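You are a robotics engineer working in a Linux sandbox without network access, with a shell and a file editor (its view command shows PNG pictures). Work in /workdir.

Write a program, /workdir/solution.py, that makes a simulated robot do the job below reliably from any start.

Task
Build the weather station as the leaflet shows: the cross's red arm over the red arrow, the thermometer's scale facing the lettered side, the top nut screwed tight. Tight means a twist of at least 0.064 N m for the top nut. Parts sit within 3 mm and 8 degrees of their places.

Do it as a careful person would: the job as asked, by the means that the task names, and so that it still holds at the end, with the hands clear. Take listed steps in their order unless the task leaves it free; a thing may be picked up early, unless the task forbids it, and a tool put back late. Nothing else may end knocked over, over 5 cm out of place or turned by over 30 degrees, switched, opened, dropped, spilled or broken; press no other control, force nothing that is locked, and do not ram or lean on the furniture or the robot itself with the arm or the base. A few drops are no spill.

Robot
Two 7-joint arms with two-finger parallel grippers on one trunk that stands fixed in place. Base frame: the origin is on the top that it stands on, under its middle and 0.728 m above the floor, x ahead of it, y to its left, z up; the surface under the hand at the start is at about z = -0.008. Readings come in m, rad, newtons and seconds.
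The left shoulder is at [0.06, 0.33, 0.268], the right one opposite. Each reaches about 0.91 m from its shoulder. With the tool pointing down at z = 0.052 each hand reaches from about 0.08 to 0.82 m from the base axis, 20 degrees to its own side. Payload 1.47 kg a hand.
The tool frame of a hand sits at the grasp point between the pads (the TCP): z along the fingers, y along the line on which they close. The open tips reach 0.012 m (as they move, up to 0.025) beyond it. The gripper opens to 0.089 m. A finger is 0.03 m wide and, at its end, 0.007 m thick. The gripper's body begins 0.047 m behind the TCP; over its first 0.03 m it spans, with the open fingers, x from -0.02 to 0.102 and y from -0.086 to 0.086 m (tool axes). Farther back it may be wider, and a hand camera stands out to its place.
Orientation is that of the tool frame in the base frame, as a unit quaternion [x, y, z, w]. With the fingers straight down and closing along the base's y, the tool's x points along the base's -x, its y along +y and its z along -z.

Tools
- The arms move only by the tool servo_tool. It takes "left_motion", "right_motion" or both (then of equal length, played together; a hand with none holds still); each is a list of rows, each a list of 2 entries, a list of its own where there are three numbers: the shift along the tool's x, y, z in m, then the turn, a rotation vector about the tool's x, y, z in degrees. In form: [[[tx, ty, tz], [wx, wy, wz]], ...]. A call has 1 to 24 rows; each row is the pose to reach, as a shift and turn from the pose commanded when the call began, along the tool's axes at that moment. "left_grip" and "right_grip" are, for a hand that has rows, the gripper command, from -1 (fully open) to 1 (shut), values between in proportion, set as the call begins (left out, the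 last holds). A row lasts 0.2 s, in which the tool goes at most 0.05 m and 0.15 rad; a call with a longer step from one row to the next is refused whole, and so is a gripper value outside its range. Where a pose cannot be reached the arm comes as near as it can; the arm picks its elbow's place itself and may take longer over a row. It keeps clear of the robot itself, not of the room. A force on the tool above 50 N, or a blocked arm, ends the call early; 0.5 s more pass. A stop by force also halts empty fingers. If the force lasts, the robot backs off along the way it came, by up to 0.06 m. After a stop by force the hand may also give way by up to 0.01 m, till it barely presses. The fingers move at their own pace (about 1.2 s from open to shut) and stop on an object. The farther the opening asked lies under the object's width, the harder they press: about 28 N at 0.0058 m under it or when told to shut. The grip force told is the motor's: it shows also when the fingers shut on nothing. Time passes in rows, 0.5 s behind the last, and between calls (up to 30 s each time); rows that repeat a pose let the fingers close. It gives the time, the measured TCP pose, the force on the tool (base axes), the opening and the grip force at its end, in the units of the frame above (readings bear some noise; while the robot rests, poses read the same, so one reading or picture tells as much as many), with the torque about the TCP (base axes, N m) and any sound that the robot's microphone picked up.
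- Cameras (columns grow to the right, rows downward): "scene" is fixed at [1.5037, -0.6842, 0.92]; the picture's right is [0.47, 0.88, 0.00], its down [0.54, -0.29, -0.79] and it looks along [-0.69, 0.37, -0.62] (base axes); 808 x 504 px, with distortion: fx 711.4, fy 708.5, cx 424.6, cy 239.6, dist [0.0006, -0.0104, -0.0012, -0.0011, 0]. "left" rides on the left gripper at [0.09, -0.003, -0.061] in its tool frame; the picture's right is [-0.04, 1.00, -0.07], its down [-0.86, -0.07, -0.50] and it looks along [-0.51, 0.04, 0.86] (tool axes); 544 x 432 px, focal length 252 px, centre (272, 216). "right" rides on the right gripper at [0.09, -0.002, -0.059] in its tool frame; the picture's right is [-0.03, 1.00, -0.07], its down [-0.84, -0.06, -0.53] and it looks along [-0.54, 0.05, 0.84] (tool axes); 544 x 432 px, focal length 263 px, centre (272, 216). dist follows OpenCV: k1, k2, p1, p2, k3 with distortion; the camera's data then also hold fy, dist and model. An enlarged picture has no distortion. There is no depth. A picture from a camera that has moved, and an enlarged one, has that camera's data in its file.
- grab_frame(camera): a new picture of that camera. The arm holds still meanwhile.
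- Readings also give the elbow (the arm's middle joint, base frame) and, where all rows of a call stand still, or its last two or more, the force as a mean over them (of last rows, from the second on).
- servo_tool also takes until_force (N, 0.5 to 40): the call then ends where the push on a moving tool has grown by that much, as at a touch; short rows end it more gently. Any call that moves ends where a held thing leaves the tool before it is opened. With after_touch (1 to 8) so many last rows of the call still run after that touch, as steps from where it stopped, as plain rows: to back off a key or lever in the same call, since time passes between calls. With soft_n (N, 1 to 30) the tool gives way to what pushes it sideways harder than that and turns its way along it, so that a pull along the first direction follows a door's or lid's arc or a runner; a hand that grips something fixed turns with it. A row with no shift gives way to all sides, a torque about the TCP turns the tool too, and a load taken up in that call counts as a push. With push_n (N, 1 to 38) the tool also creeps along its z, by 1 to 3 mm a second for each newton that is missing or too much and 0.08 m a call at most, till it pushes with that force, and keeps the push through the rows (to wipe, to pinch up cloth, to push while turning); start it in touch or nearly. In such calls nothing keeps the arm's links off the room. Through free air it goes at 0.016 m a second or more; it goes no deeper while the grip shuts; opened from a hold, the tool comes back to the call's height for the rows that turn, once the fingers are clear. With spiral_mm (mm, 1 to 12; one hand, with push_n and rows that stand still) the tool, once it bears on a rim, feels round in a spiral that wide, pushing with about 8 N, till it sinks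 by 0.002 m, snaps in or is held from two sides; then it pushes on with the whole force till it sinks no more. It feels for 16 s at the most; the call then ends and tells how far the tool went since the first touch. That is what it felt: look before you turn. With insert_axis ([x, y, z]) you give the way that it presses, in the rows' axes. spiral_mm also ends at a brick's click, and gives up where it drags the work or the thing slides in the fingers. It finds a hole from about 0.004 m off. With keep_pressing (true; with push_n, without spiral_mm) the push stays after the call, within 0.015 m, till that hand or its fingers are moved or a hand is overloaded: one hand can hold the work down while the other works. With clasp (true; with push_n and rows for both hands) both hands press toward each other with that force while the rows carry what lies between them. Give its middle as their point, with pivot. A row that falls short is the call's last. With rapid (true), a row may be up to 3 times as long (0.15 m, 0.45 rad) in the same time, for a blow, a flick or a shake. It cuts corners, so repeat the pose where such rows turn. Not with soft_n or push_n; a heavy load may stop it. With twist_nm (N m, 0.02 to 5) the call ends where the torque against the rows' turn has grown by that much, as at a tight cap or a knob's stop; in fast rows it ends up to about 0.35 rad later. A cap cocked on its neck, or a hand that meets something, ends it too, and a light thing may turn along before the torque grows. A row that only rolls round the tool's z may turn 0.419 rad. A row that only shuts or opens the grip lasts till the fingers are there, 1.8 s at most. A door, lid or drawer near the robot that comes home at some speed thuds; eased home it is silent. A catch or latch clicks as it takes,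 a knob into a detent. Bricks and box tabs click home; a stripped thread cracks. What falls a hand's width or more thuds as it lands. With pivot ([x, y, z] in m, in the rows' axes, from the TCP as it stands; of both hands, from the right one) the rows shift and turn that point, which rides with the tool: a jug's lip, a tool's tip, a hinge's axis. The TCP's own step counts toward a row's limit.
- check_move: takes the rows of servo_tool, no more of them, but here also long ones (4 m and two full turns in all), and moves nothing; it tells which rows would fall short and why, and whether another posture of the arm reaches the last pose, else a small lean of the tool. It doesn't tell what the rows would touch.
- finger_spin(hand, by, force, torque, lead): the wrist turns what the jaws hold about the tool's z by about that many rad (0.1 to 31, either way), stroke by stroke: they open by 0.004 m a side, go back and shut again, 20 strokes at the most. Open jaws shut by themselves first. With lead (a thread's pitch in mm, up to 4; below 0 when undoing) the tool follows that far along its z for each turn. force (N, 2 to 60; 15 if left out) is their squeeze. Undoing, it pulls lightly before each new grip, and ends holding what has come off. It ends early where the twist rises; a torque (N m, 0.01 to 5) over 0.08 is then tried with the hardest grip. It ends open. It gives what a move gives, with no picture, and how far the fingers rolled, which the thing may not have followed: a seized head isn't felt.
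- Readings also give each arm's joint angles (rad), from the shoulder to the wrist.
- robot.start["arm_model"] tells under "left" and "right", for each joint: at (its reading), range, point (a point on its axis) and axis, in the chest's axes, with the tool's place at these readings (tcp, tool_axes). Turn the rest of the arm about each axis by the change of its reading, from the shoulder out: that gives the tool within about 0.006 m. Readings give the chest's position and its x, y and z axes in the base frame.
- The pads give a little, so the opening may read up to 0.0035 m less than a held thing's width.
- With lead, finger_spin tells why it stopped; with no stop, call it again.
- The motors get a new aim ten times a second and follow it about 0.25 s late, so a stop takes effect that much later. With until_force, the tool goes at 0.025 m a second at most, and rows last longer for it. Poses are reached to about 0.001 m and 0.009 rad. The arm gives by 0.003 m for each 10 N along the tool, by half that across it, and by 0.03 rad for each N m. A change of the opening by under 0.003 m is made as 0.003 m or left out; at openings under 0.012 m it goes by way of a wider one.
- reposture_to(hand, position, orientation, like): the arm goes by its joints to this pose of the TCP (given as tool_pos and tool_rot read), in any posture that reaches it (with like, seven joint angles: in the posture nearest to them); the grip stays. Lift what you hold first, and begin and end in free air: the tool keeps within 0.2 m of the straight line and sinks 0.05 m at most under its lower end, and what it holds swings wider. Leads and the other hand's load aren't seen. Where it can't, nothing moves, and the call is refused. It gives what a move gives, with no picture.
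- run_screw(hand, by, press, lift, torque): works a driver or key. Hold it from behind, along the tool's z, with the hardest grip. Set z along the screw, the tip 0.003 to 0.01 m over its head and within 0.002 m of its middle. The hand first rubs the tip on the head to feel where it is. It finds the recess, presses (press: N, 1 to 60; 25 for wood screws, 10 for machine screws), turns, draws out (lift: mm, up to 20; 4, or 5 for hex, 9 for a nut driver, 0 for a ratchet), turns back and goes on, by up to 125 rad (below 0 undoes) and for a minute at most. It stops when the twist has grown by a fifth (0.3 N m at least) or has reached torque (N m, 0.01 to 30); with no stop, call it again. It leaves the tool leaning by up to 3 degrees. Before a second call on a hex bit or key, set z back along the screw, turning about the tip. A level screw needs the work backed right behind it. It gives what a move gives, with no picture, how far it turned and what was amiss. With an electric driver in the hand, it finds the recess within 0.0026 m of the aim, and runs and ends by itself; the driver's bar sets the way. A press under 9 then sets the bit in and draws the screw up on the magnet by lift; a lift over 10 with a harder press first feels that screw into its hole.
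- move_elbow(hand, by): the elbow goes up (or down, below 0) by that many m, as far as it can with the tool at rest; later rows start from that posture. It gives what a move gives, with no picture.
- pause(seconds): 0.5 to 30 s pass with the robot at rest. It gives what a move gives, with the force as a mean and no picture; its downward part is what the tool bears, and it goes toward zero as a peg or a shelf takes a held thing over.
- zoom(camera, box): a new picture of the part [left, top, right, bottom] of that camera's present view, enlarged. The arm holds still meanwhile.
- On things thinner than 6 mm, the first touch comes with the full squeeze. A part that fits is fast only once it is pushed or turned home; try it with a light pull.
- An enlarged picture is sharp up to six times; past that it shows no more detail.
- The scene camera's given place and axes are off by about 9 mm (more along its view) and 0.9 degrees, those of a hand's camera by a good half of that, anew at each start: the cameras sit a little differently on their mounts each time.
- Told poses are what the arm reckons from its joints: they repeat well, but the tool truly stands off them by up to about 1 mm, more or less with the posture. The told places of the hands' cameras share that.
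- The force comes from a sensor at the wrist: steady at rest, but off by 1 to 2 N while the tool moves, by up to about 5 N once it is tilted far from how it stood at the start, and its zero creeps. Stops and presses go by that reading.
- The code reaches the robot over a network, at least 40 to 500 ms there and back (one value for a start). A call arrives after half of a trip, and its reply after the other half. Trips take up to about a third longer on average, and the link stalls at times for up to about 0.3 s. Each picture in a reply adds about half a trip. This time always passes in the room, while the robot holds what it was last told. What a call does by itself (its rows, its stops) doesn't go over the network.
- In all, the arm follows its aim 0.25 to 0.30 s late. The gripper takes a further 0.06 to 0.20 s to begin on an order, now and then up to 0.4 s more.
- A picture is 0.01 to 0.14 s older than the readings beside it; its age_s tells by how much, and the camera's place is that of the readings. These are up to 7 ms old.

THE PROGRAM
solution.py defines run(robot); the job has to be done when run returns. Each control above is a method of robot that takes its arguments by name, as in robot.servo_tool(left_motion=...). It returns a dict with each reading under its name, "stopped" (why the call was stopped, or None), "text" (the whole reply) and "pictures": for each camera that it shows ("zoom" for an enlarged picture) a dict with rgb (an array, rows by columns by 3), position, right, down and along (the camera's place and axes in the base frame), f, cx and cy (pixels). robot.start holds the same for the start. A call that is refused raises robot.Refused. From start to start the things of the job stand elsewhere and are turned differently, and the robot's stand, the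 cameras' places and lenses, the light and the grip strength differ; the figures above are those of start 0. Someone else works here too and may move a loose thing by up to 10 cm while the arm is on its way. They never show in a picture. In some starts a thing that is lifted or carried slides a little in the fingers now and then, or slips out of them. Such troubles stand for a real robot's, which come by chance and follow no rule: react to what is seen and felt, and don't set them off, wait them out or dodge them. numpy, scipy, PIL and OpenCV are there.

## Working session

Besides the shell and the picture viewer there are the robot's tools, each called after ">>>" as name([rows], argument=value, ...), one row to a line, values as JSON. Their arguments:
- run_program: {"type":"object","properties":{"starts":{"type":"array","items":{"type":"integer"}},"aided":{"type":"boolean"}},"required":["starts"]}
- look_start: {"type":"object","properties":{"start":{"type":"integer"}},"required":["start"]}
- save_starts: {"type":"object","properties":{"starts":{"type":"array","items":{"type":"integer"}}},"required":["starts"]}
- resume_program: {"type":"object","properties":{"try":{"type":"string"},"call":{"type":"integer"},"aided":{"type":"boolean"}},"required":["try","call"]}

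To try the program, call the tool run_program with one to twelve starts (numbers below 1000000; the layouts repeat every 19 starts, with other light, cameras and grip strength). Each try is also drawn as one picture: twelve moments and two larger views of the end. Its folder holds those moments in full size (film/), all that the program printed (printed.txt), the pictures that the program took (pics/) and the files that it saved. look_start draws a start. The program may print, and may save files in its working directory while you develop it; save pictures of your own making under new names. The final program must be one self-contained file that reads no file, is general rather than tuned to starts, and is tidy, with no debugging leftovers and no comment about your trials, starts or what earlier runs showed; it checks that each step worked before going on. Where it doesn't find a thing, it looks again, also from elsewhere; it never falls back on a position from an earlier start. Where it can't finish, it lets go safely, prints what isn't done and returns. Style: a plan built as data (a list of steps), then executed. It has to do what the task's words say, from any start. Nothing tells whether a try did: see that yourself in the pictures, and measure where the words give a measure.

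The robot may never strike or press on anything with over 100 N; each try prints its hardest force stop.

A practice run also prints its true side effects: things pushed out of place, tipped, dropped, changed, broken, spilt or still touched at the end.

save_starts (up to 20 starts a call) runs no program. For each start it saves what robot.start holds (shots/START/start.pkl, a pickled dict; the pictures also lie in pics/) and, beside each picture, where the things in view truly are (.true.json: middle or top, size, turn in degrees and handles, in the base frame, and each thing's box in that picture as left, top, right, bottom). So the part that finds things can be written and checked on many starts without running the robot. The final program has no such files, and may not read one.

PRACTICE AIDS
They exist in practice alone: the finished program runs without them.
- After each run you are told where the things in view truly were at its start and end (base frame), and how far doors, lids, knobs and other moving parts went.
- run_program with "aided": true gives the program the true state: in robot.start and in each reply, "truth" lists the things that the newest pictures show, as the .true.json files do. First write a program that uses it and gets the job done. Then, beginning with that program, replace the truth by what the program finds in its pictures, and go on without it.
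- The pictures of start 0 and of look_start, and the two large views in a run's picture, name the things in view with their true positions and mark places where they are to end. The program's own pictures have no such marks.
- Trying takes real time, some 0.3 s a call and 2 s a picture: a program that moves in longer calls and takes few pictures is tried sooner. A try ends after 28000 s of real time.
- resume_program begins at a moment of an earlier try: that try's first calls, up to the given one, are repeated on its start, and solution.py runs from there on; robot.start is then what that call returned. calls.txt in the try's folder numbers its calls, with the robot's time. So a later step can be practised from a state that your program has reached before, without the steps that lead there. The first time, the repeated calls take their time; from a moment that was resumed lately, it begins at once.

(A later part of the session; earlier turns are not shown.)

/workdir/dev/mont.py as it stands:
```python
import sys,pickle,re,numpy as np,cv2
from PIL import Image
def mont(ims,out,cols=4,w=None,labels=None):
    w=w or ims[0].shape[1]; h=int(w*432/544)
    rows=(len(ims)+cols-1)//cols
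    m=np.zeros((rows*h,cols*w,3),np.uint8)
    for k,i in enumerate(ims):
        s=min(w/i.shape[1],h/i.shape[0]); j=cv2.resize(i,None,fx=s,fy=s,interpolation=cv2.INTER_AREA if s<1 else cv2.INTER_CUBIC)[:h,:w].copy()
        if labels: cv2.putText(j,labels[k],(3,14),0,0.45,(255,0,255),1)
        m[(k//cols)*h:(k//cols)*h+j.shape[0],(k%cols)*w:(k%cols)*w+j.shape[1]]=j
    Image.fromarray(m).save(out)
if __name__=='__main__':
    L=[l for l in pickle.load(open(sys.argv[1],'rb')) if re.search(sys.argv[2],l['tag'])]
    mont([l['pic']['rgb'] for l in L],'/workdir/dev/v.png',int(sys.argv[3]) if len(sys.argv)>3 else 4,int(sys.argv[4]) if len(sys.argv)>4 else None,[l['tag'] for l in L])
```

>>> run_program(starts=[0,1,2,3,4,5,6,7,8,9], aided=true)

```text
start 0: the program ran to its end; ended at 9 s after 16 calls; force stops 0; side effects: none; picture: runs/010_start0/film.png
truly, at the start (base frame, m): mast middle [0.3, -0.055, 0.08], turned -178.0 degrees; direction cross middle [0.16, -0.079, 0.009], turned -135.0 degrees; spacer middle [0.447, -0.205, 0.009], turned 130.0 degrees; wind vane middle [0.27, -0.307, 0.014], turned 173.0 degrees; spacer middle [0.697, -0.17, 0.009], turned -159.0 degrees; wind cup rotor middle [0.897, -0.17, 0.015], turned -44.0 degrees; rain tube middle [0.599, 0.026, 0.038], turned 50.0 degrees; rain funnel middle [0.769, -0.042, 0.016], turned 95.0 degrees; thermometer middle [0.689, 0.009, 0.05], turned -169.0 degrees; top nut middle [0.751, 0.063, 0.009], turned -95.0 degrees; leaflet middle [0.48, 0.171, 0.125], turned 9.0 degrees; weather station base middle [0.512, -0.111, 0.015], turned 9.0 degrees; grey work board middle [0.515, -0.131, 0.006], turned 9.0 degrees
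truly, at the end (base frame, m): mast middle [0.3, -0.055, 0.08], turned -178.0 degrees; direction cross middle [0.16, -0.079, 0.009], turned -135.0 degrees; spacer middle [0.447, -0.205, 0.009], turned 130.0 degrees; wind vane middle [0.27, -0.307, 0.014], turned 173.0 degrees; spacer middle [0.697, -0.17, 0.009], turned -159.0 degrees; wind cup rotor middle [0.897, -0.17, 0.015], turned -44.0 degrees; rain tube middle [0.599, 0.026, 0.038], turned 50.0 degrees; rain funnel middle [0.769, -0.042, 0.016], turned 95.0 degrees; thermometer middle [0.689, 0.009, 0.05], turned -169.0 degrees; top nut middle [0.751, 0.063, 0.009], turned -95.0 degrees; toy crane crank middle [0.443, 0.617, 0.17], turned to -0.0 degrees (shut 0.0, open 720.0); toy crane jib middle [0.457, 0.579, 0.137], turned to 0.0 degrees (shut 0.0, open 90.0)
truly, parts that move: toy crane crank turns from 0 (shut) to 720 (open) degrees: -0 at the start, -0 to -0 on the way, -0 at the end; toy crane jib turns from 0 (shut) to 90 (open) degrees: 0 at the start, 0 to 0 on the way, 0 at the end

start 1: the program ran to its end; ended at 12 s after 16 calls; force stops 0; side effects: none; picture: runs/010_start1/film.png
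truly, at the start (base frame, m): mast middle [0.4, -0.563, 0.081], turned -100.0 degrees; direction cross middle [0.376, -0.703, 0.01], turned -112.0 degrees; spacer middle [0.501, -0.54, 0.01], turned 14.0 degrees; wind vane middle [0.63, -0.64, 0.015], turned 67.0 degrees; spacer middle [0.648, -0.301, 0.01], turned 79.0 degrees; wind cup rotor middle [0.674, 0.008, 0.016], turned -10.0 degrees; rain tube middle [0.452, 0.084, 0.031], turned -63.0 degrees; rain funnel middle [0.438, -0.022, 0.018], turned 75.0 degrees; thermometer middle [0.418, -0.169, 0.051], turned -93.0 degrees; top nut middle [0.654, -0.118, 0.01], turned -143.0 degrees; leaflet middle [0.229, -0.285, 0.126], turned 85.0 degrees; weather station base middle [0.499, -0.368, 0.016], turned 87.0 degrees; grey work board middle [0.519, -0.369, 0.008], turned 87.0 degrees; orange t-shirt middle [0.314, 0.233, 0.004], its own corners (two of the hem, then the upper outer ends) [[0.292, 0.344, 0.007], [0.367, 0.339, 0.001], [0.382, 0.26, 0.002], [0.253, 0.265, 0.004]], the middle of its top edge [0.315, 0.344, 0.002], 28% lying open
truly, at the end (base frame, m): mast middle [0.4, -0.563, 0.081], turned -100.0 degrees; direction cross middle [0.376, -0.703, 0.01], turned -112.0 degrees; spacer middle [0.501, -0.54, 0.01], turned 14.0 degrees; wind vane middle [0.63, -0.64, 0.015], turned 67.0 degrees; spacer middle [0.648, -0.301, 0.01], turned 79.0 degrees; wind cup rotor middle [0.674, 0.008, 0.016], turned -10.0 degrees; rain tube middle [0.452, 0.084, 0.031], turned -63.0 degrees; rain funnel middle [0.438, -0.022, 0.018], turned 75.0 degrees; thermometer middle [0.418, -0.169, 0.051], turned -93.0 degrees; top nut middle [0.654, -0.118, 0.01], turned -143.0 degrees; leaflet middle [0.229, -0.285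, 0.126], turned 85.0 degrees; weather station base middle [0.499, -0.368, 0.016], turned 87.0 degrees

start 2: the program ran to its end; ended at 13 s after 16 calls; force stops 0; side effects: none; picture: runs/010_start2/film.png
truly, at the start (base frame, m): mast middle [0.358, -0.297, 0.083], turned 160.0 degrees; direction cross middle [0.289, -0.435, 0.011], turned 100.0 degrees; spacer middle [0.531, -0.262, 0.011], turned -31.0 degrees; wind vane middle [0.488, -0.44, 0.016], turned 58.0 degrees; spacer middle [0.543, 0.25, 0.011], turned 99.0 degrees; wind cup rotor middle [0.721, 0.235, 0.017], turned 117.0 degrees; rain tube middle [0.535, 0.056, 0.041], turned 53.0 degrees; rain funnel middle [0.591, 0.316, 0.01], turned 123.0 degrees; thermometer middle [0.449, 0.087, 0.052], turned -103.0 degrees; top nut middle [0.475, 0.256, 0.011], turned -8.0 degrees; leaflet middle [0.207, -0.025, 0.127], turned 68.0 degrees; weather station base middle [0.492, -0.124, 0.017], turned 77.0 degrees; grey work board middle [0.511, -0.128, 0.009], turned 77.0 degrees; orange t-shirt middle [0.421, 0.501, 0.005], its own corners (two of the hem, then the upper outer ends) [[0.419, 0.614, 0.008], [0.492, 0.596, 0.002], [0.492, 0.515, 0.004], [0.366, 0.544, 0.005]], the middle of its top edge [0.442, 0.61, 0.004], 28% lying open
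truly, at the end (base frame, m): mast middle [0.358, -0.297, 0.083], turned 160.0 degrees; direction cross middle [0.289, -0.435, 0.011], turned 100.0 degrees; spacer middle [0.531, -0.262, 0.011], turned -31.0 degrees; wind vane middle [0.488, -0.44, 0.016], turned 58.0 degrees; spacer middle [0.543, 0.25, 0.011], turned 99.0 degrees; wind cup rotor middle [0.721, 0.235, 0.017], turned 117.0 degrees; rain tube middle [0.535, 0.056, 0.041], turned 53.0 degrees; rain funnel middle [0.591, 0.316, 0.01], turned 123.0 degrees; thermometer middle [0.449, 0.087, 0.052], turned -103.0 degrees; top nut middle [0.475, 0.256, 0.011], turned -8.0 degrees; orange t-shirt middle [0.421, 0.501, 0.005], its own corners (two of the hem, then the upper outer ends) [[0.419, 0.614, 0.008], [0.492, 0.596, 0.002], [0.492, 0.515, 0.004], [0.366, 0.544, 0.005]], the middle of its top edge [0.442, 0.61, 0.004], 28% lying open

start 3: the program ran to its end; ended at 18 s after 16 calls; force stops 0; side effects: none; picture: runs/010_start3/film.png
truly, at the start (base frame, m): mast middle [0.371, -0.204, 0.086], turned 178.0 degrees; direction cross middle [0.312, -0.372, 0.015], turned -133.0 degrees; spacer middle [0.402, -0.161, 0.015], turned 122.0 degrees; wind vane middle [0.549, -0.426, 0.02], turned -34.0 degrees; spacer middle [0.338, 0.25, 0.006], turned 129.0 degrees; wind cup rotor middle [0.685, 0.348, 0.02], turned -18.0 degrees; rain tube middle [0.438, 0.121, 0.044], turned -79.0 degrees; rain funnel middle [0.618, 0.182, 0.022], turned -42.0 degrees; thermometer middle [0.438, 0.185, 0.056], turned -100.0 degrees; top nut middle [0.571, 0.414, 0.006], turned -115.0 degrees; leaflet middle [0.197, -0.021, 0.13], turned 88.0 degrees; weather station base middle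 [0.494, -0.022, 0.021], turned 80.0 degrees; grey work board middle [0.513, -0.025, 0.012], turned 80.0 degrees
truly, at the end (base frame, m): mast middle [0.371, -0.204, 0.086], turned 178.0 degrees; direction cross middle [0.312, -0.372, 0.015], turned -133.0 degrees; spacer middle [0.402, -0.161, 0.015], turned 122.0 degrees; wind vane middle [0.549, -0.426, 0.02], turned -34.0 degrees; spacer middle [0.338, 0.25, 0.006], turned 129.0 degrees; wind cup rotor middle [0.685, 0.348, 0.02], turned -18.0 degrees; rain tube middle [0.438, 0.121, 0.044], turned -79.0 degrees; rain funnel middle [0.618, 0.182, 0.022], turned -42.0 degrees; thermometer middle [0.438, 0.185, 0.056], turned -100.0 degrees; top nut middle [0.571, 0.414, 0.006], turned -115.0 degrees; orange t-shirt middle [0.385, 0.597, 0.008], its own corners (two of the hem, then the upper outer ends) [[0.376, 0.71, 0.011], [0.45, 0.696, 0.005], [0.455, 0.615, 0.007], [0.327, 0.636, 0.008]], the middle of its top edge [0.399, 0.707, 0.007], 28% lying open

start 4: the program ran to its end; ended at 9 s after 16 calls; force stops 0; side effects: none; picture: runs/010_start4/film.png
truly, at the start (base frame, m): mast middle [0.536, -0.214, 0.082], turned -38.0 degrees; direction cross middle [0.631, -0.317, 0.011], turned 100.0 degrees; spacer middle [0.541, 0.098, 0.011], turned 59.0 degrees; wind vane middle [0.765, -0.207, 0.016], turned -125.0 degrees; spacer middle [0.267, -0.05, 0.011], turned 165.0 degrees; wind cup rotor middle [0.281, 0.193, 0.017], turned 147.0 degrees; rain tube middle [0.074, 0.238, 0.032], turned -46.0 degrees; rain funnel middle [0.391, 0.147, 0.019], turned -80.0 degrees; thermometer middle [0.226, 0.03, 0.052], turned -38.0 degrees; top nut middle [0.16, 0.174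, 0.011], turned 106.0 degrees; leaflet middle [0.246, -0.281, 0.127], turned 134.0 degrees; weather station base middle [0.435, -0.02, 0.017], turned 142.0 degrees; grey work board middle [0.447, -0.004, 0.009], turned 142.0 degrees
truly, at the end (base frame, m): mast middle [0.536, -0.214, 0.082], turned -38.0 degrees; direction cross middle [0.631, -0.317, 0.011], turned 100.0 degrees; spacer middle [0.541, 0.098, 0.011], turned 59.0 degrees; wind vane middle [0.765, -0.207, 0.016], turned -125.0 degrees; spacer middle [0.267, -0.05, 0.011], turned 165.0 degrees; wind cup rotor middle [0.281, 0.193, 0.017], turned 147.0 degrees; rain tube middle [0.074, 0.238, 0.032], turned -46.0 degrees; rain funnel middle [0.391, 0.147, 0.019], turned -80.0 degrees; thermometer middle [0.226, 0.03, 0.052], turned -38.0 degrees; top nut middle [0.16, 0.174, 0.011], turned 106.0 degrees; leaflet middle [0.246, -0.281, 0.127], turned 134.0 degrees

start 5: the program ran to its end; ended at 12 s after 16 calls; force stops 0; side effects: none; picture: runs/010_start5/film.png
truly, at the start (base frame, m): mast middle [0.371, -0.174, 0.079], turned 75.0 degrees; direction cross middle [0.313, -0.274, 0.008], turned -176.0 degrees; spacer middle [0.553, -0.207, 0.008], turned -16.0 degrees; wind vane middle [0.549, -0.294, 0.013], turned -102.0 degrees; spacer middle [0.645, 0.215, 0.008], turned 179.0 degrees; wind cup rotor middle [0.505, 0.276, 0.013], turned -146.0 degrees; rain tube middle [0.379, 0.197, 0.037], turned 44.0 degrees; rain funnel middle [0.394, 0.349, 0.015], turned 145.0 degrees; thermometer middle [0.425, 0.218, 0.049], turned -98.0 degrees; top nut middle [0.59, 0.159, 0.008], turned -124.0 degrees; weather station base middle [0.488, 0.012, 0.014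], turned 82.0 degrees; leaflet middle [0.192, 0.115, 0.123], turned 81.0 degrees; grey work board middle [0.508, 0.009, 0.005], turned 82.0 degrees; orange t-shirt middle [0.359, 0.627, 0.001], its own corners (two of the hem, then the upper outer ends) [[0.346, 0.74, 0.004], [0.421, 0.728, -0.002], [0.428, 0.647, 0.0], [0.3, 0.665, 0.001]], the middle of its top edge [0.369, 0.738, 0.0], 28% lying open
truly, at the end (base frame, m): mast middle [0.371, -0.174, 0.079], turned 75.0 degrees; direction cross middle [0.313, -0.274, 0.008], turned -176.0 degrees; spacer middle [0.553, -0.207, 0.008], turned -16.0 degrees; wind vane middle [0.549, -0.294, 0.013], turned -102.0 degrees; spacer middle [0.645, 0.215, 0.008], turned 179.0 degrees; wind cup rotor middle [0.505, 0.276, 0.013], turned -146.0 degrees; rain tube middle [0.379, 0.197, 0.037], turned 44.0 degrees; rain funnel middle [0.394, 0.349, 0.015], turned 145.0 degrees; thermometer middle [0.425, 0.218, 0.049], turned -98.0 degrees; top nut middle [0.59, 0.159, 0.008], turned -124.0 degrees

start 6: the program ran to its end; ended at 11 s after 16 calls; force stops 0; side effects: none; picture: runs/010_start6/film.png
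truly, at the start (base frame, m): mast middle [0.346, -0.197, 0.086], turned 173.0 degrees; direction cross middle [0.363, -0.377, 0.015], turned 141.0 degrees; spacer middle [0.602, -0.18, 0.015], turned -40.0 degrees; wind vane middle [0.495, -0.409, 0.02], turned 168.0 degrees; spacer middle [0.475, 0.175, 0.015], turned 22.0 degrees; wind cup rotor middle [0.621, 0.134, 0.021], turned -50.0 degrees; rain tube middle [0.446, 0.3, 0.044], turned -52.0 degrees; rain funnel middle [0.586, 0.417, 0.013], turned 172.0 degrees; thermometer middle [0.443, 0.186, 0.056], turned -104.0 degrees; top nut middle [0.686, 0.222, 0.015], turned -160.0 degrees; weather station base middle [0.482, -0.025, 0.021], turned 76.0 degrees; grey work board middle [0.502, -0.03, 0.012], turned 76.0 degrees; leaflet middle [0.181, 0.038, 0.13], turned 73.0 degrees
truly, at the end (base frame, m): mast middle [0.346, -0.197, 0.086], turned 173.0 degrees; direction cross middle [0.363, -0.377, 0.015], turned 141.0 degrees; spacer middle [0.602, -0.18, 0.015], turned -40.0 degrees; wind vane middle [0.495, -0.409, 0.02], turned 168.0 degrees; spacer middle [0.475, 0.175, 0.015], turned 22.0 degrees; wind cup rotor middle [0.621, 0.134, 0.021], turned -50.0 degrees; rain tube middle [0.446, 0.3, 0.044], turned -52.0 degrees; rain funnel middle [0.586, 0.417, 0.013], turned 172.0 degrees; thermometer middle [0.443, 0.186, 0.056], turned -104.0 degrees; top nut middle [0.686, 0.222, 0.015], turned -160.0 degrees; orange t-shirt middle [0.422, 0.6, 0.008], its own corners (two of the hem, then the upper outer ends) [[0.422, 0.713, 0.011], [0.495, 0.694, 0.005], [0.494, 0.613, 0.007], [0.368, 0.644, 0.008]], the middle of its top edge [0.445, 0.709, 0.007], 28% lying open

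start 7: the program ran to its end; ended at 10 s after 16 calls; force stops 0; side effects: none; picture: runs/010_start7/film.png
truly, at the start (base frame, m): mast middle [0.389, -0.18, 0.087], turned 170.0 degrees; direction cross middle [0.449, -0.312, 0.016], turned 111.0 degrees; spacer middle [0.566, 0.011, 0.016], turned 162.0 degrees; wind vane middle [0.594, -0.37, 0.021], turned 178.0 degrees; spacer middle [0.367, 0.315, 0.007], turned 33.0 degrees; wind cup rotor middle [0.605, 0.378, 0.022], turned 117.0 degrees; rain tube middle [0.393, 0.126, 0.045], turned -154.0 degrees; rain funnel middle [0.452, 0.396, 0.023], turned 176.0 degrees; thermometer middle [0.429, 0.213, 0.057], turned -96.0 degrees; top nut middle [0.314, 0.304, 0.007], turned -32.0 degrees; weather station base middle [0.499, 0.01, 0.022], turned 84.0 degrees; grey work board middle [0.518, 0.008, 0.013], turned 84.0 degrees; leaflet middle [0.216, -0.012, 0.131], turned 85.0 degrees; orange t-shirt middle [0.348, 0.62, 0.01], its own corners (two of the hem, then the upper outer ends) [[0.331, 0.732, 0.012], [0.406, 0.723, 0.006], [0.417, 0.643, 0.008], [0.288, 0.655, 0.01]], the middle of its top edge [0.354, 0.731, 0.008], 28% lying open
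truly, at the end (base frame, m): mast middle [0.389, -0.18, 0.087], turned 170.0 degrees; direction cross middle [0.449, -0.312, 0.016], turned 111.0 degrees; spacer middle [0.566, 0.011, 0.016], turned 162.0 degrees; wind vane middle [0.594, -0.37, 0.021], turned 178.0 degrees; spacer middle [0.367, 0.315, 0.007], turned 33.0 degrees; wind cup rotor middle [0.605, 0.378, 0.022], turned 117.0 degrees; rain tube middle [0.393, 0.126, 0.045], turned -154.0 degrees; rain funnel middle [0.452, 0.396, 0.023], turned 176.0 degrees; thermometer middle [0.429, 0.213, 0.057], turned -96.0 degrees; top nut middle [0.314, 0.304, 0.007], turned -32.0 degrees; orange t-shirt middle [0.348, 0.62, 0.01], its own corners (two of the hem, then the upper outer ends) [[0.331, 0.732, 0.012], [0.406, 0.723, 0.006], [0.417, 0.643, 0.008], [0.288, 0.655, 0.01]], the middle of its top edge [0.354, 0.731, 0.008], 28% lying open

start 8: the program ran to its end; ended at 10 s after 16 calls; force stops 0; side effects: none; picture: runs/010_start8/film.png
truly, at the start (base frame, m): mast middle [0.417, -0.194, 0.087], turned 77.0 degrees; direction cross middle [0.421, -0.365, 0.016], turned -61.0 degrees; spacer middle [0.653, -0.07, 0.016], turned -72.0 degrees; wind vane middle [0.624, -0.401, 0.021], turned -48.0 degrees; spacer middle [0.415, 0.092, 0.016], turned -132.0 degrees; wind cup rotor middle [0.577, 0.409, 0.017], turned -82.0 degrees; rain tube middle [0.637, 0.074, 0.046], turned -58.0 degrees; rain funnel middle [0.355, 0.312, 0.015], turned -78.0 degrees; thermometer middle [0.454, 0.199, 0.057], turned -95.0 degrees; top nut middle [0.492, 0.269, 0.016], turned -47.0 degrees; leaflet middle [0.259, 0.019, 0.132], turned 84.0 degrees; weather station base middle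 [0.525, -0.004, 0.022], turned 85.0 degrees; grey work board middle [0.545, -0.006, 0.014], turned 85.0 degrees
truly, at the end (base frame, m): mast middle [0.417, -0.194, 0.087], turned 77.0 degrees; direction cross middle [0.421, -0.365, 0.016], turned -61.0 degrees; spacer middle [0.653, -0.07, 0.016], turned -72.0 degrees; wind vane middle [0.624, -0.401, 0.021], turned -48.0 degrees; spacer middle [0.415, 0.092, 0.016], turned -132.0 degrees; wind cup rotor middle [0.577, 0.409, 0.017], turned -82.0 degrees; rain tube middle [0.637, 0.074, 0.046], turned -58.0 degrees; rain funnel middle [0.355, 0.312, 0.015], turned -78.0 degrees; thermometer middle [0.454, 0.199, 0.057], turned -95.0 degrees; top nut middle [0.492, 0.269, 0.016], turned -47.0 degrees; orange t-shirt middle [0.368, 0.605, 0.01], its own corners (two of the hem, then the upper outer ends) [[0.351, 0.717, 0.013], [0.426, 0.709, 0.007], [0.437, 0.628, 0.008], [0.308, 0.64, 0.01]], the middle of its top edge [0.374, 0.716, 0.008], 28% lying open

start 9: the program ran to its end; ended at 12 s after 16 calls; force stops 0; side effects: none; picture: runs/010_start9/film.png
truly, at the start (base frame, m): mast middle [0.416, -0.548, 0.079], turned 7.0 degrees; direction cross middle [0.448, -0.675, 0.007], turned -149.0 degrees; spacer middle [0.618, -0.438, 0.007], turned -24.0 degrees; wind vane middle [0.651, -0.74, 0.012], turned -143.0 degrees; spacer middle [0.551, 0.095, -0.002], turned -109.0 degrees; wind cup rotor middle [0.667, 0.01, 0.013], turned -10.0 degrees; rain tube middle [0.6, -0.201, 0.037], turned -56.0 degrees; rain funnel middle [0.571, -0.065, 0.015], turned -12.0 degrees; thermometer middle [0.42, -0.153, 0.048], turned -91.0 degrees; top nut middle [0.303, -0.079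, -0.002], turned 12.0 degrees; leaflet middle [0.25, -0.326, 0.123], turned 89.0 degrees; weather station base middle [0.508, -0.349, 0.013], turned 89.0 degrees; grey work board middle [0.528, -0.349, 0.005], turned 89.0 degrees; orange t-shirt middle [0.301, 0.245, 0.001], its own corners (two of the hem, then the upper outer ends) [[0.274, 0.355, 0.004], [0.349, 0.353, -0.002], [0.367, 0.274, 0.0], [0.238, 0.274, 0.001]], the middle of its top edge [0.297, 0.356, 0.0], 28% lying open
truly, at the end (base frame, m): mast middle [0.416, -0.548, 0.079], turned 7.0 degrees; direction cross middle [0.448, -0.675, 0.007], turned -149.0 degrees; spacer middle [0.618, -0.438, 0.007], turned -24.0 degrees; wind vane middle [0.651, -0.74, 0.012], turned -143.0 degrees; spacer middle [0.551, 0.095, -0.002], turned -109.0 degrees; wind cup rotor middle [0.667, 0.01, 0.013], turned -10.0 degrees; rain tube middle [0.6, -0.201, 0.037], turned -56.0 degrees; rain funnel middle [0.571, -0.065, 0.015], turned -12.0 degrees; thermometer middle [0.42, -0.153, 0.048], turned -91.0 degrees; top nut middle [0.303, -0.079, -0.002], turned 12.0 degrees; leaflet middle [0.25, -0.326, 0.123], turned 89.0 degrees
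```

```bash
cd /workdir
python3 - <<'E'
import pickle,numpy as np,cv2,sys
sys.path.insert(0,'dev')
from mont import mont
r=pickle.load(open('runs/010_start4/survey.pkl','rb'))
for b,p in r['tiles']: print(b,p['rgb'].shape,p['f'],p['cx'],p['cy'],p['rgb'].mean((0,1)).round(), r['scene']['pictures']['scene']['rgb'][b[1]:b[3],b[0]:b[2]].mean((0,1)).round())
ims=[]
for s in (0,1,4,7):
    r=pickle.load(open(f'runs/010_start{s}/survey.pkl','rb'))
    ims+=[r[c]['pictures'][c]['rgb'] for c in('scene','left','right')]
mont(ims,'dev/v.png',3,560)
E
```

```text
[0, 0, 275, 172] (507, 808, 3) 1510.9 1192.7 733.6 [138. 116.  97.] [136. 115.  96.]
[263, 0, 544, 172] (507, 808, 3) 1488.5 414.6 725.8 [134. 108.  84.] [133. 108.  83.]
[532, 0, 808, 172] (507, 808, 3) 1492.0 -357.8 729.3 [118. 103.  87.] [119. 104.  88.]
[0, 164, 275, 340] (507, 808, 3) 1487.0 1178.7 248.6 [182. 151. 112.] [184. 153. 113.]
[263, 164, 544, 340] (507, 808, 3) 1492.5 415.0 249.7 [115. 100.  78.] [115. 100.  77.]
[532, 164, 808, 340] (507, 808, 3) 1480.1 -351.7 248.6 [97. 81. 60.] [98. 82. 61.]
[0, 332, 275, 504] (507, 808, 3) 1503.6 1190.7 -234.5 [226. 182. 128.] [227. 183. 128.]
[263, 332, 544, 504] (507, 808, 3) 1484.3 414.6 -226.1 [132. 111.  87.] [131. 110.  87.]
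[532, 332, 808, 504] (507, 808, 3) 1486.4 -356.9 -230.4 [101.  82.  59.] [101.  81.  58.]
```

View /workdir/dev/v.png

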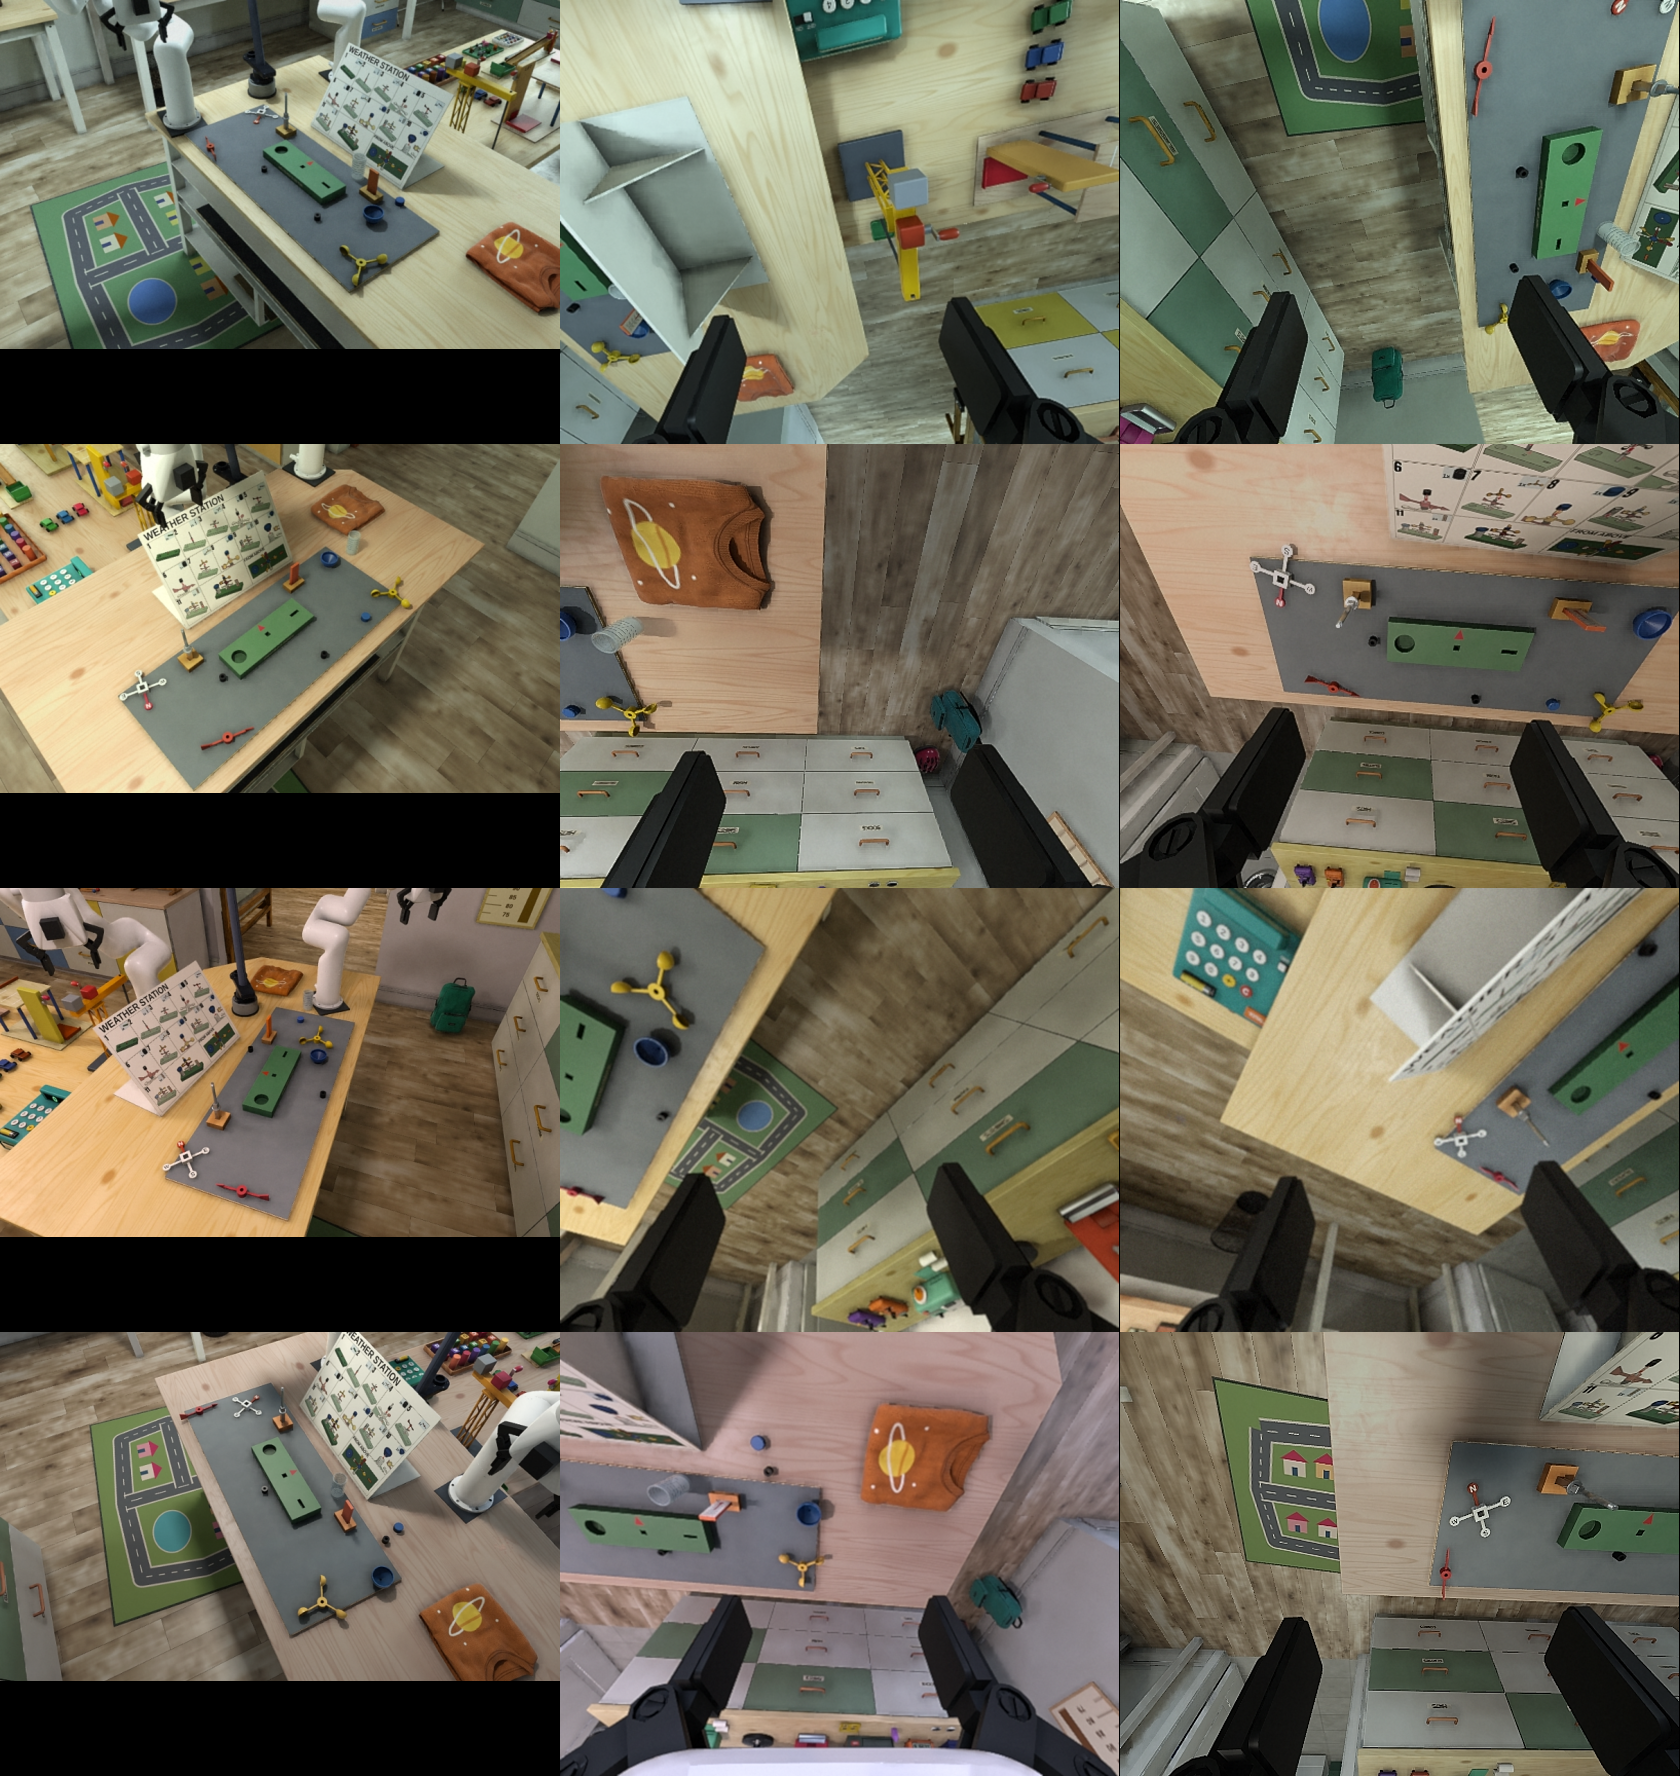

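```bash
mkdir -p /workdir/src && cd /workdir && cat > src/10_geometry.py <<'E'
# ---------------------------------------------------------------------------
# Frames. A pose is a 4 x 4 matrix; most helpers also take stacks of them.
# ---------------------------------------------------------------------------

MM = 0.001
X, Y, Z = np.eye(3)


def shift(offset):
    offset = np.asarray(offset, float)
    pose = np.tile(np.eye(4), offset.shape[:-1] + (1, 1))
    pose[..., :3, 3] = offset
    return pose


def twist(rotvec):
    rotvec = np.asarray(rotvec, float)
    pose = np.tile(np.eye(4), rotvec.shape[:-1] + (1, 1))
    matrix = Rotation.from_rotvec(rotvec.reshape(-1, 3)).as_matrix()
    pose[..., :3, :3] = matrix.reshape(rotvec.shape[:-1] + (3, 3))
    return pose


def turn(axis, degrees):
    return twist(np.multiply.outer(np.radians(degrees), axis))


def nudge(vector):
    """The pose of a shift (first three numbers) and a rotation vector (last three)."""
    return shift(vector[:3]) @ twist(vector[3:6])


def origin(pose):
    return pose[..., :3, 3]


def apply(pose, points):
    return np.asarray(points) @ np.swapaxes(pose[..., :3, :3], -1, -2) + origin(pose)[..., None, :]


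def apply_one(pose, point):
    return pose[..., :3, :3] @ np.asarray(point, float) + origin(pose)


def rotvec_of(pose):
    return Rotation.from_matrix(pose[..., :3, :3]).as_rotvec()


def heading(vector):
    return np.degrees(np.arctan2(vector[..., 1], vector[..., 0]))


def lean(pose):
    """Degrees between the pose's z and the vertical."""
    return np.degrees(np.arccos(np.clip(pose[..., 2, 2], -1, 1)))


def wrap(degrees, period=360):
    return (degrees + period / 2) % period - period / 2


def unit(vectors):
    return vectors / np.maximum(norm(vectors, axis=-1, keepdims=True), 1e-12)


def blend(first, second, share):
    """The pose that lies this share of the way from the first to the second."""
    between = inv(first) @ second
    return first @ shift(np.multiply.outer(share, origin(between))) \
        @ twist(np.multiply.outer(share, rotvec_of(between)))


E
cat > src/20_shapes.py <<'E'
# ---------------------------------------------------------------------------
# Shapes: unions of convex solids, with the edges and colours that a camera sees.
# The builders take millimetres; a finished shape is in metres.
# ---------------------------------------------------------------------------

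CURVE, CREASE, LINE = range(3)


def block(xs, ys, zs):
    return np.array(list(itertools.product(xs, ys, zs)), float)


def circle(radius, z, x=0, y=0, sides=32):
    angle = np.arange(sides) * 2 * np.pi / sides
    return np.column_stack([x + radius * np.cos(angle), y + radius * np.sin(angle), z + 0 * angle])


def lathe(*profile, x=0, y=0, sides=32):
    """A round solid from its (radius, z) pairs."""
    return np.vstack([circle(radius, z, x, y, sides) for radius, z in profile])


def fin(outline, thickness):
    """A flat solid from its (x, z) outline."""
    return np.array([(x, side * thickness / 2, z) for x, z in outline for side in (-1, 1)])


def rectangle(xs, ys, z):
    return np.array([(xs[i], ys[j], z) for i, j in ((0, 0), (1, 0), (1, 1), (0, 1))], float)


class Shape:
    def __init__(self, solids=(), marks=(), rings=(), clear=False):
        """solids: (colour, corners). marks: (outline, normal, colour or None), flat on a face.
        rings: dark lines printed round z. A clear shape hides nothing behind it."""
        self.solids, self.marks, self.rings, self.clear = list(solids), list(marks), list(rings), clear
        self.corners = np.vstack([corners for _, corners in self.solids]) * MM
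        self.middle = (self.corners.min(0) + self.corners.max(0)) / 2
        self.radius = norm(self.corners - self.middle, axis=1).max()
        hulls = [ConvexHull(corners * MM) for _, corners in self.solids]
        planes = [np.unique(hull.equations.round(6), axis=0) for hull in hulls]
        self.planes = np.vstack(planes)
        self.first_plane = np.cumsum([0] + [len(p) for p in planes[:-1]])
        self._sample_edges(hulls)
        self._sample_skin(hulls)

    def __add__(self, other):
        return Shape(self.solids + other.solids, self.marks + other.marks, self.rings + other.rings)

    def moved(self, pose):
        """The same shape at a pose given in millimetres."""
        return Shape([(colour, apply(pose, corners)) for colour, corners in self.solids],
                     [(apply(pose, line), pose[:3, :3] @ normal, colour) for line, normal, colour in self.marks],
                     [apply(pose, ring) for ring in self.rings], self.clear)

    def _sample_edges(self, hulls):
        segments = []
        for hull in hulls:
            for face, others in enumerate(hull.neighbors):
                for corner, other in enumerate(others):
                    normals = hull.equations[[face, other], :3]
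                    if other > face and normals[0] @ normals[1] < 0.9999:
                        ends = hull.points[np.delete(hull.simplices[face], corner)]
                        segments.append((*ends, *normals, CREASE if normals[0] @ normals[1] < 0.6 else CURVE))
        for line, normal, _ in self.marks:
            segments += [(a, b, normal, normal, CREASE) for a, b in zip(line * MM, np.roll(line, -1, 0) * MM)]
        for ring in self.rings:
            for a, b in zip(ring * MM, np.roll(ring, -1, 0) * MM):
                outward = unit((a + b) * (1, 1, 0))
                segments.append((a, b, outward, outward, LINE))
        rows = []
        for a, b, left, right, kind in segments:
            count = max(1, round(norm(b - a) / max(2 * MM, self.radius / 25)))
            rows += [(a + (b - a) * (i + 0.5) / count, unit(b - a), left, right, kind) for i in range(count)]
        self.edge, self.along, self.left, self.right, self.kind = map(np.array, zip(*rows))

    def _sample_skin(self, hulls):
        random = np.random.default_rng(0)
        faces = [(hull.points[corners], plane[:3], colour) for hull, (colour, _) in zip(hulls, self.solids)
                 for corners, plane in zip(hull.simplices, hull.equations)]
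        faces += [(line[[0, i, i + 1]] * MM + normal * 1e-5, normal, colour)
                  for line, normal, colour in self.marks if colour for i in range(1, len(line) - 1)]
        triangles, normals, colours = map(np.array, zip(*faces))
        areas = norm(np.cross(triangles[:, 1] - triangles[:, 0], triangles[:, 2] - triangles[:, 0]), axis=1)
        chosen = np.searchsorted(np.cumsum(areas) / areas.sum(), (np.arange(500) + 0.5) / 500)
        self.skin = np.einsum("nk,nkd->nd", random.dirichlet((1, 1, 1), len(chosen)), triangles[chosen])
        self.normal, self.colour = normals[chosen], colours[chosen]
        self.cloud = np.vstack([self.skin[::2], self.edge[self.kind == CREASE], self.corners])

    def hides(self, pose, eye, points, swell=-0.3 * MM):
        """Which of the points lie inside or behind this shape, seen from the eye."""
        hidden = np.zeros(len(points), bool)
        back = inv(pose)
        eye, points = apply_one(back, eye), apply(back, points)
        near = norm(np.cross(unit(points - eye), self.middle - eye), axis=1) < self.radius + 2 * MM
        if near.any() and not self.clear:
            at_point = points[near] @ self.planes[:, :3].T + self.planes[:, 3] - swell
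            at_eye = self.planes[:, :3] @ eye + self.planes[:, 3] - swell
            crossing = at_point / (at_point - at_eye + 1e-15)
            enter = np.where(at_point > 0, np.where(at_eye < 0, crossing, 2), 0)
            leave = np.where((at_point <= 0) & (at_eye > 0), crossing, 1)
            hidden[near] = (np.maximum.reduceat(enter, self.first_plane, 1)
                            < np.minimum.reduceat(leave, self.first_plane, 1)).any(1)
        return hidden


def bored(radius, height):
    """The two mouths of the bore that takes the mast's rod."""
    return [(circle(radius, height, sides=16), Z, None), (circle(radius, 0, sides=16), -Z, None)]


def cross_shape():
    arm = [block((13, 43), (-3, 3), (0, 5)), lathe((10, 0), (10, 5), x=51, sides=16)]
    solids = [("white", block((-13, 13), (-13, 13), (0, 16)))]
    solids += [("red" if angle == 90 else "white", apply(turn(Z, angle), piece))
               for angle in (0, 90, 180, 270) for piece in arm]
    return Shape(solids, [(rectangle((-6.6, 6.6), (-6.6, 6.6), z), side, None) for z, side in ((16, Z), (0, -Z))])


def rotor_shape():
    dome = lathe(*[(14 * np.cos(a), 14 * np.sin(a)) for a in np.radians((0, 22, 45, 68, 88))], sides=16)
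    arm = [block((11, 39), (-2, 2), (11, 17)), apply(shift((52, 2, 14)) @ turn(X, 90), dome)]
    solids = [lathe((12, 0), (12, 18))] + [apply(turn(Z, angle), piece) for angle in (0, 120, 240) for piece in arm]
    return Shape([("yellow", solid) for solid in solids], bored(4.5, 18))


def leaflet_shape():
    face = shift((0, -96.5, 0)) @ turn(X, 63)
    picture = apply(face, rectangle((62, 204), (12, 72), 0))
    return Shape([("", apply(face, block((-210, 210), (0, 297), (-3, 0))))], [(picture, face[:3, 2], "green")])


BASE = Shape([("green", block((-140, 140), (-45, 45), (-28, 0)))],
             [(circle(20.65, 0, x=-105), Z, None),
              (rectangle((-6.55, 6.55), (-6.55, 6.55), 0), Z, None),
              (rectangle((89.4, 120.6), (-4.55, 4.55), 0), Z, None),
              (np.array([(-10, 20.3, 0), (10, 20.3, 0), (0, 42.3, 0)]), Z, "red")])
BOARD = Shape([("", block((-400, 400), (-180, 140), (-37, -28)))])
LEAFLET = leaflet_shape()
MAST = Shape([("", block((-6, 6), (-6, 6), (0, 76))), ("", lathe((12, 56), (12, 60))),
              ("", lathe((4, 76), (4, 149), (3.2, 150), sides=24))])
MAST_HOLDER = Shape([("amber", block((-25, 25), (-25, 25), (-4, 16)))])
CROSS = cross_shape()
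SPACER = Shape([("black", lathe((9, 0), (9, 16)))], bored(4.5, 16))
VANE = Shape([("red", lathe((12, 0), (12, 16))),
              ("red", block((-47, 47), (-2.2, 2.2), (4, 10))),
              ("red", fin(((-66, 0), (-66, 26), (-42, 12), (-42, 2)), 3)),
              ("red", fin(((44, 0), (44, 14), (67, 7)), 3))], bored(4.5, 16))
ROTOR = rotor_shape()
NUT = Shape([("blue", lathe((12.8, 0), (12.8, 14.8), (11.7, 16)))],
            [(circle(11.7, 16), Z, None), (circle(4, 0, sides=16), -Z, None)])
TUBE = Shape([("", lathe((20, 0), (20, 75)))], [(circle(17, 75), Z, None)],
             [circle(20, z) for z in range(21, 67, 9)], clear=True)
FUNNEL = Shape([("blue", lathe((18, 9.5), (27.4, 21), (27.4, 31))), ("blue", lathe((16.4, 0), (16.4, 10)))],
               [(circle(25.4, 31), Z, None)])
THERMOMETER = Shape([("orange", block((-15, 15), (-4, 4), (0, 90)))])
THERMOMETER_HOLDER = Shape([("amber", block((-26, 26), (-15, 15), (-4, 16)))])


E
cat > src/00_head.py <<'E'
"""Builds the weather station of the leaflet with two arms, a scene camera and two hand cameras."""

import itertools
from dataclasses import dataclass, field, replace
from functools import cached_property, lru_cache

import cv2
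import numpy as np
from numpy.linalg import inv, norm
from scipy.ndimage import gaussian_filter1d, maximum_filter
from scipy.spatial import ConvexHull
from scipy.spatial.transform import Rotation

E
cat > dev/build.sh <<'E'
#!/bin/bash
cd /workdir && cat src/[0-9]*.py > ws.py
E
chmod +x dev/build.sh; dev/build.sh; time python3 -c "
import ws
for k,v in vars(ws).items():
    if isinstance(v,ws.Shape): print(k,len(v.planes),len(v.edge),len(v.cloud),round(v.radius,3))"; cat dev/meas.py; python3 -c "import cv2,numpy,scipy,sys;print(cv2.__version__,numpy.__version__,scipy.__version__,sys.version)"
```

```text
BASE 6 333 591 0.148
BOARD 6 264 522 0.431
LEAFLET 6 324 582 0.257
MAST 90 900 614 0.075
MAST_HOLDER 6 240 498 0.037
CROSS 102 796 1086 0.062
SPACER 34 352 410 0.012
VANE 51 563 707 0.068
ROTOR 250 1152 914 0.074
NUT 66 400 426 0.015
TUBE 34 1792 506 0.042
FUNNEL 100 992 698 0.031
THERMOMETER 6 256 514 0.048
THERMOMETER_HOLDER 6 204 462 0.032
import sys; sys.path.insert(0,'/workdir/dev')
from cal1 import *
L5={l['tag']:l for l in pickle.load(open('/workdir/runs/005_start16/log.pkl','rb'))}
L6={l['tag']:l for l in pickle.load(open('/workdir/runs/006_start16/log.pkl','rb'))}
def grid(im,x0,y1,res,step=.005):
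    im=im.copy();H,W=im.shape[:2];ov=im.copy()
    for k in range(int(np.ceil(x0/step)),int((x0+W*res)/step)+1):
        u=int(round((k*step-x0)/res)); cv2.line(ov,(u,0),(u,H),(0,255,255),1)
        if k%2==0: cv2.putText(im,str(int(round(k*step*1e3))),(u-8,10),0,.35,(255,255,255),1);cv2.putText(ov,str(int(round(k*step*1e3))),(u-8,10),0,.35,(255,255,255),1)
    for k in range(int(np.ceil((y1-H*res)/step)),int(y1/step)+1):
        v=int(round((y1-k*step)/res)); cv2.line(ov,(0,v),(W,v),(0,255,255),1)
        if k%2==0: cv2.putText(im,str(int(round(k*step*1e3))),(0,v+4),0,.35,(255,255,255),1);cv2.putText(ov,str(int(round(k*step*1e3))),(0,v+4),0,.35,(255,255,255),1)
    return cv2.addWeighted(im,.75,ov,.25,0)
def view(p,c,o,ex,ey,xr,yr,res,step=.005,gam=1):
    ex,ey=np.array(ex,float),np.array(ey,float)
    im=ortho(p,c,np.array(o)+ex*np.mean(xr)+ey*np.mean(yr),ex,ey,xr[1]-xr[0],yr[1]-yr[0],res)
    im=(255*(im/255.)**gam).astype(np.uint8)
    return grid(im,xr[0],yr[1],res,step)
def side(p,c,o):
    v=np.array(o)-p['position']; e=np.array([v[1],-v[0],0]); return e/np.linalg.norm(e),[0,0,1]
def row(ims):
    H=max(i.shape[0] for i in ims); return np.hstack([np.pad(i,((0,H-i.shape[0]),(0,4),(0,0))) for i in ims])
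def col(ims):
    W=max(i.shape[1] for i in ims); return np.vstack([np.pad(i,((0,4),(0,W-i.shape[1]),(0,0))) for i in ims])
xr=np.load('/workdir/dev/cal16r.npy'); D0[:]=xr[11:]
4.12.0 2.3.5 1.16.1 3.13.15 (main, Aug  5 2026, 12:25:43) [GCC 15.3.0]
real	0m0.484s
user	0m0.554s
sys	0m0.050s
```

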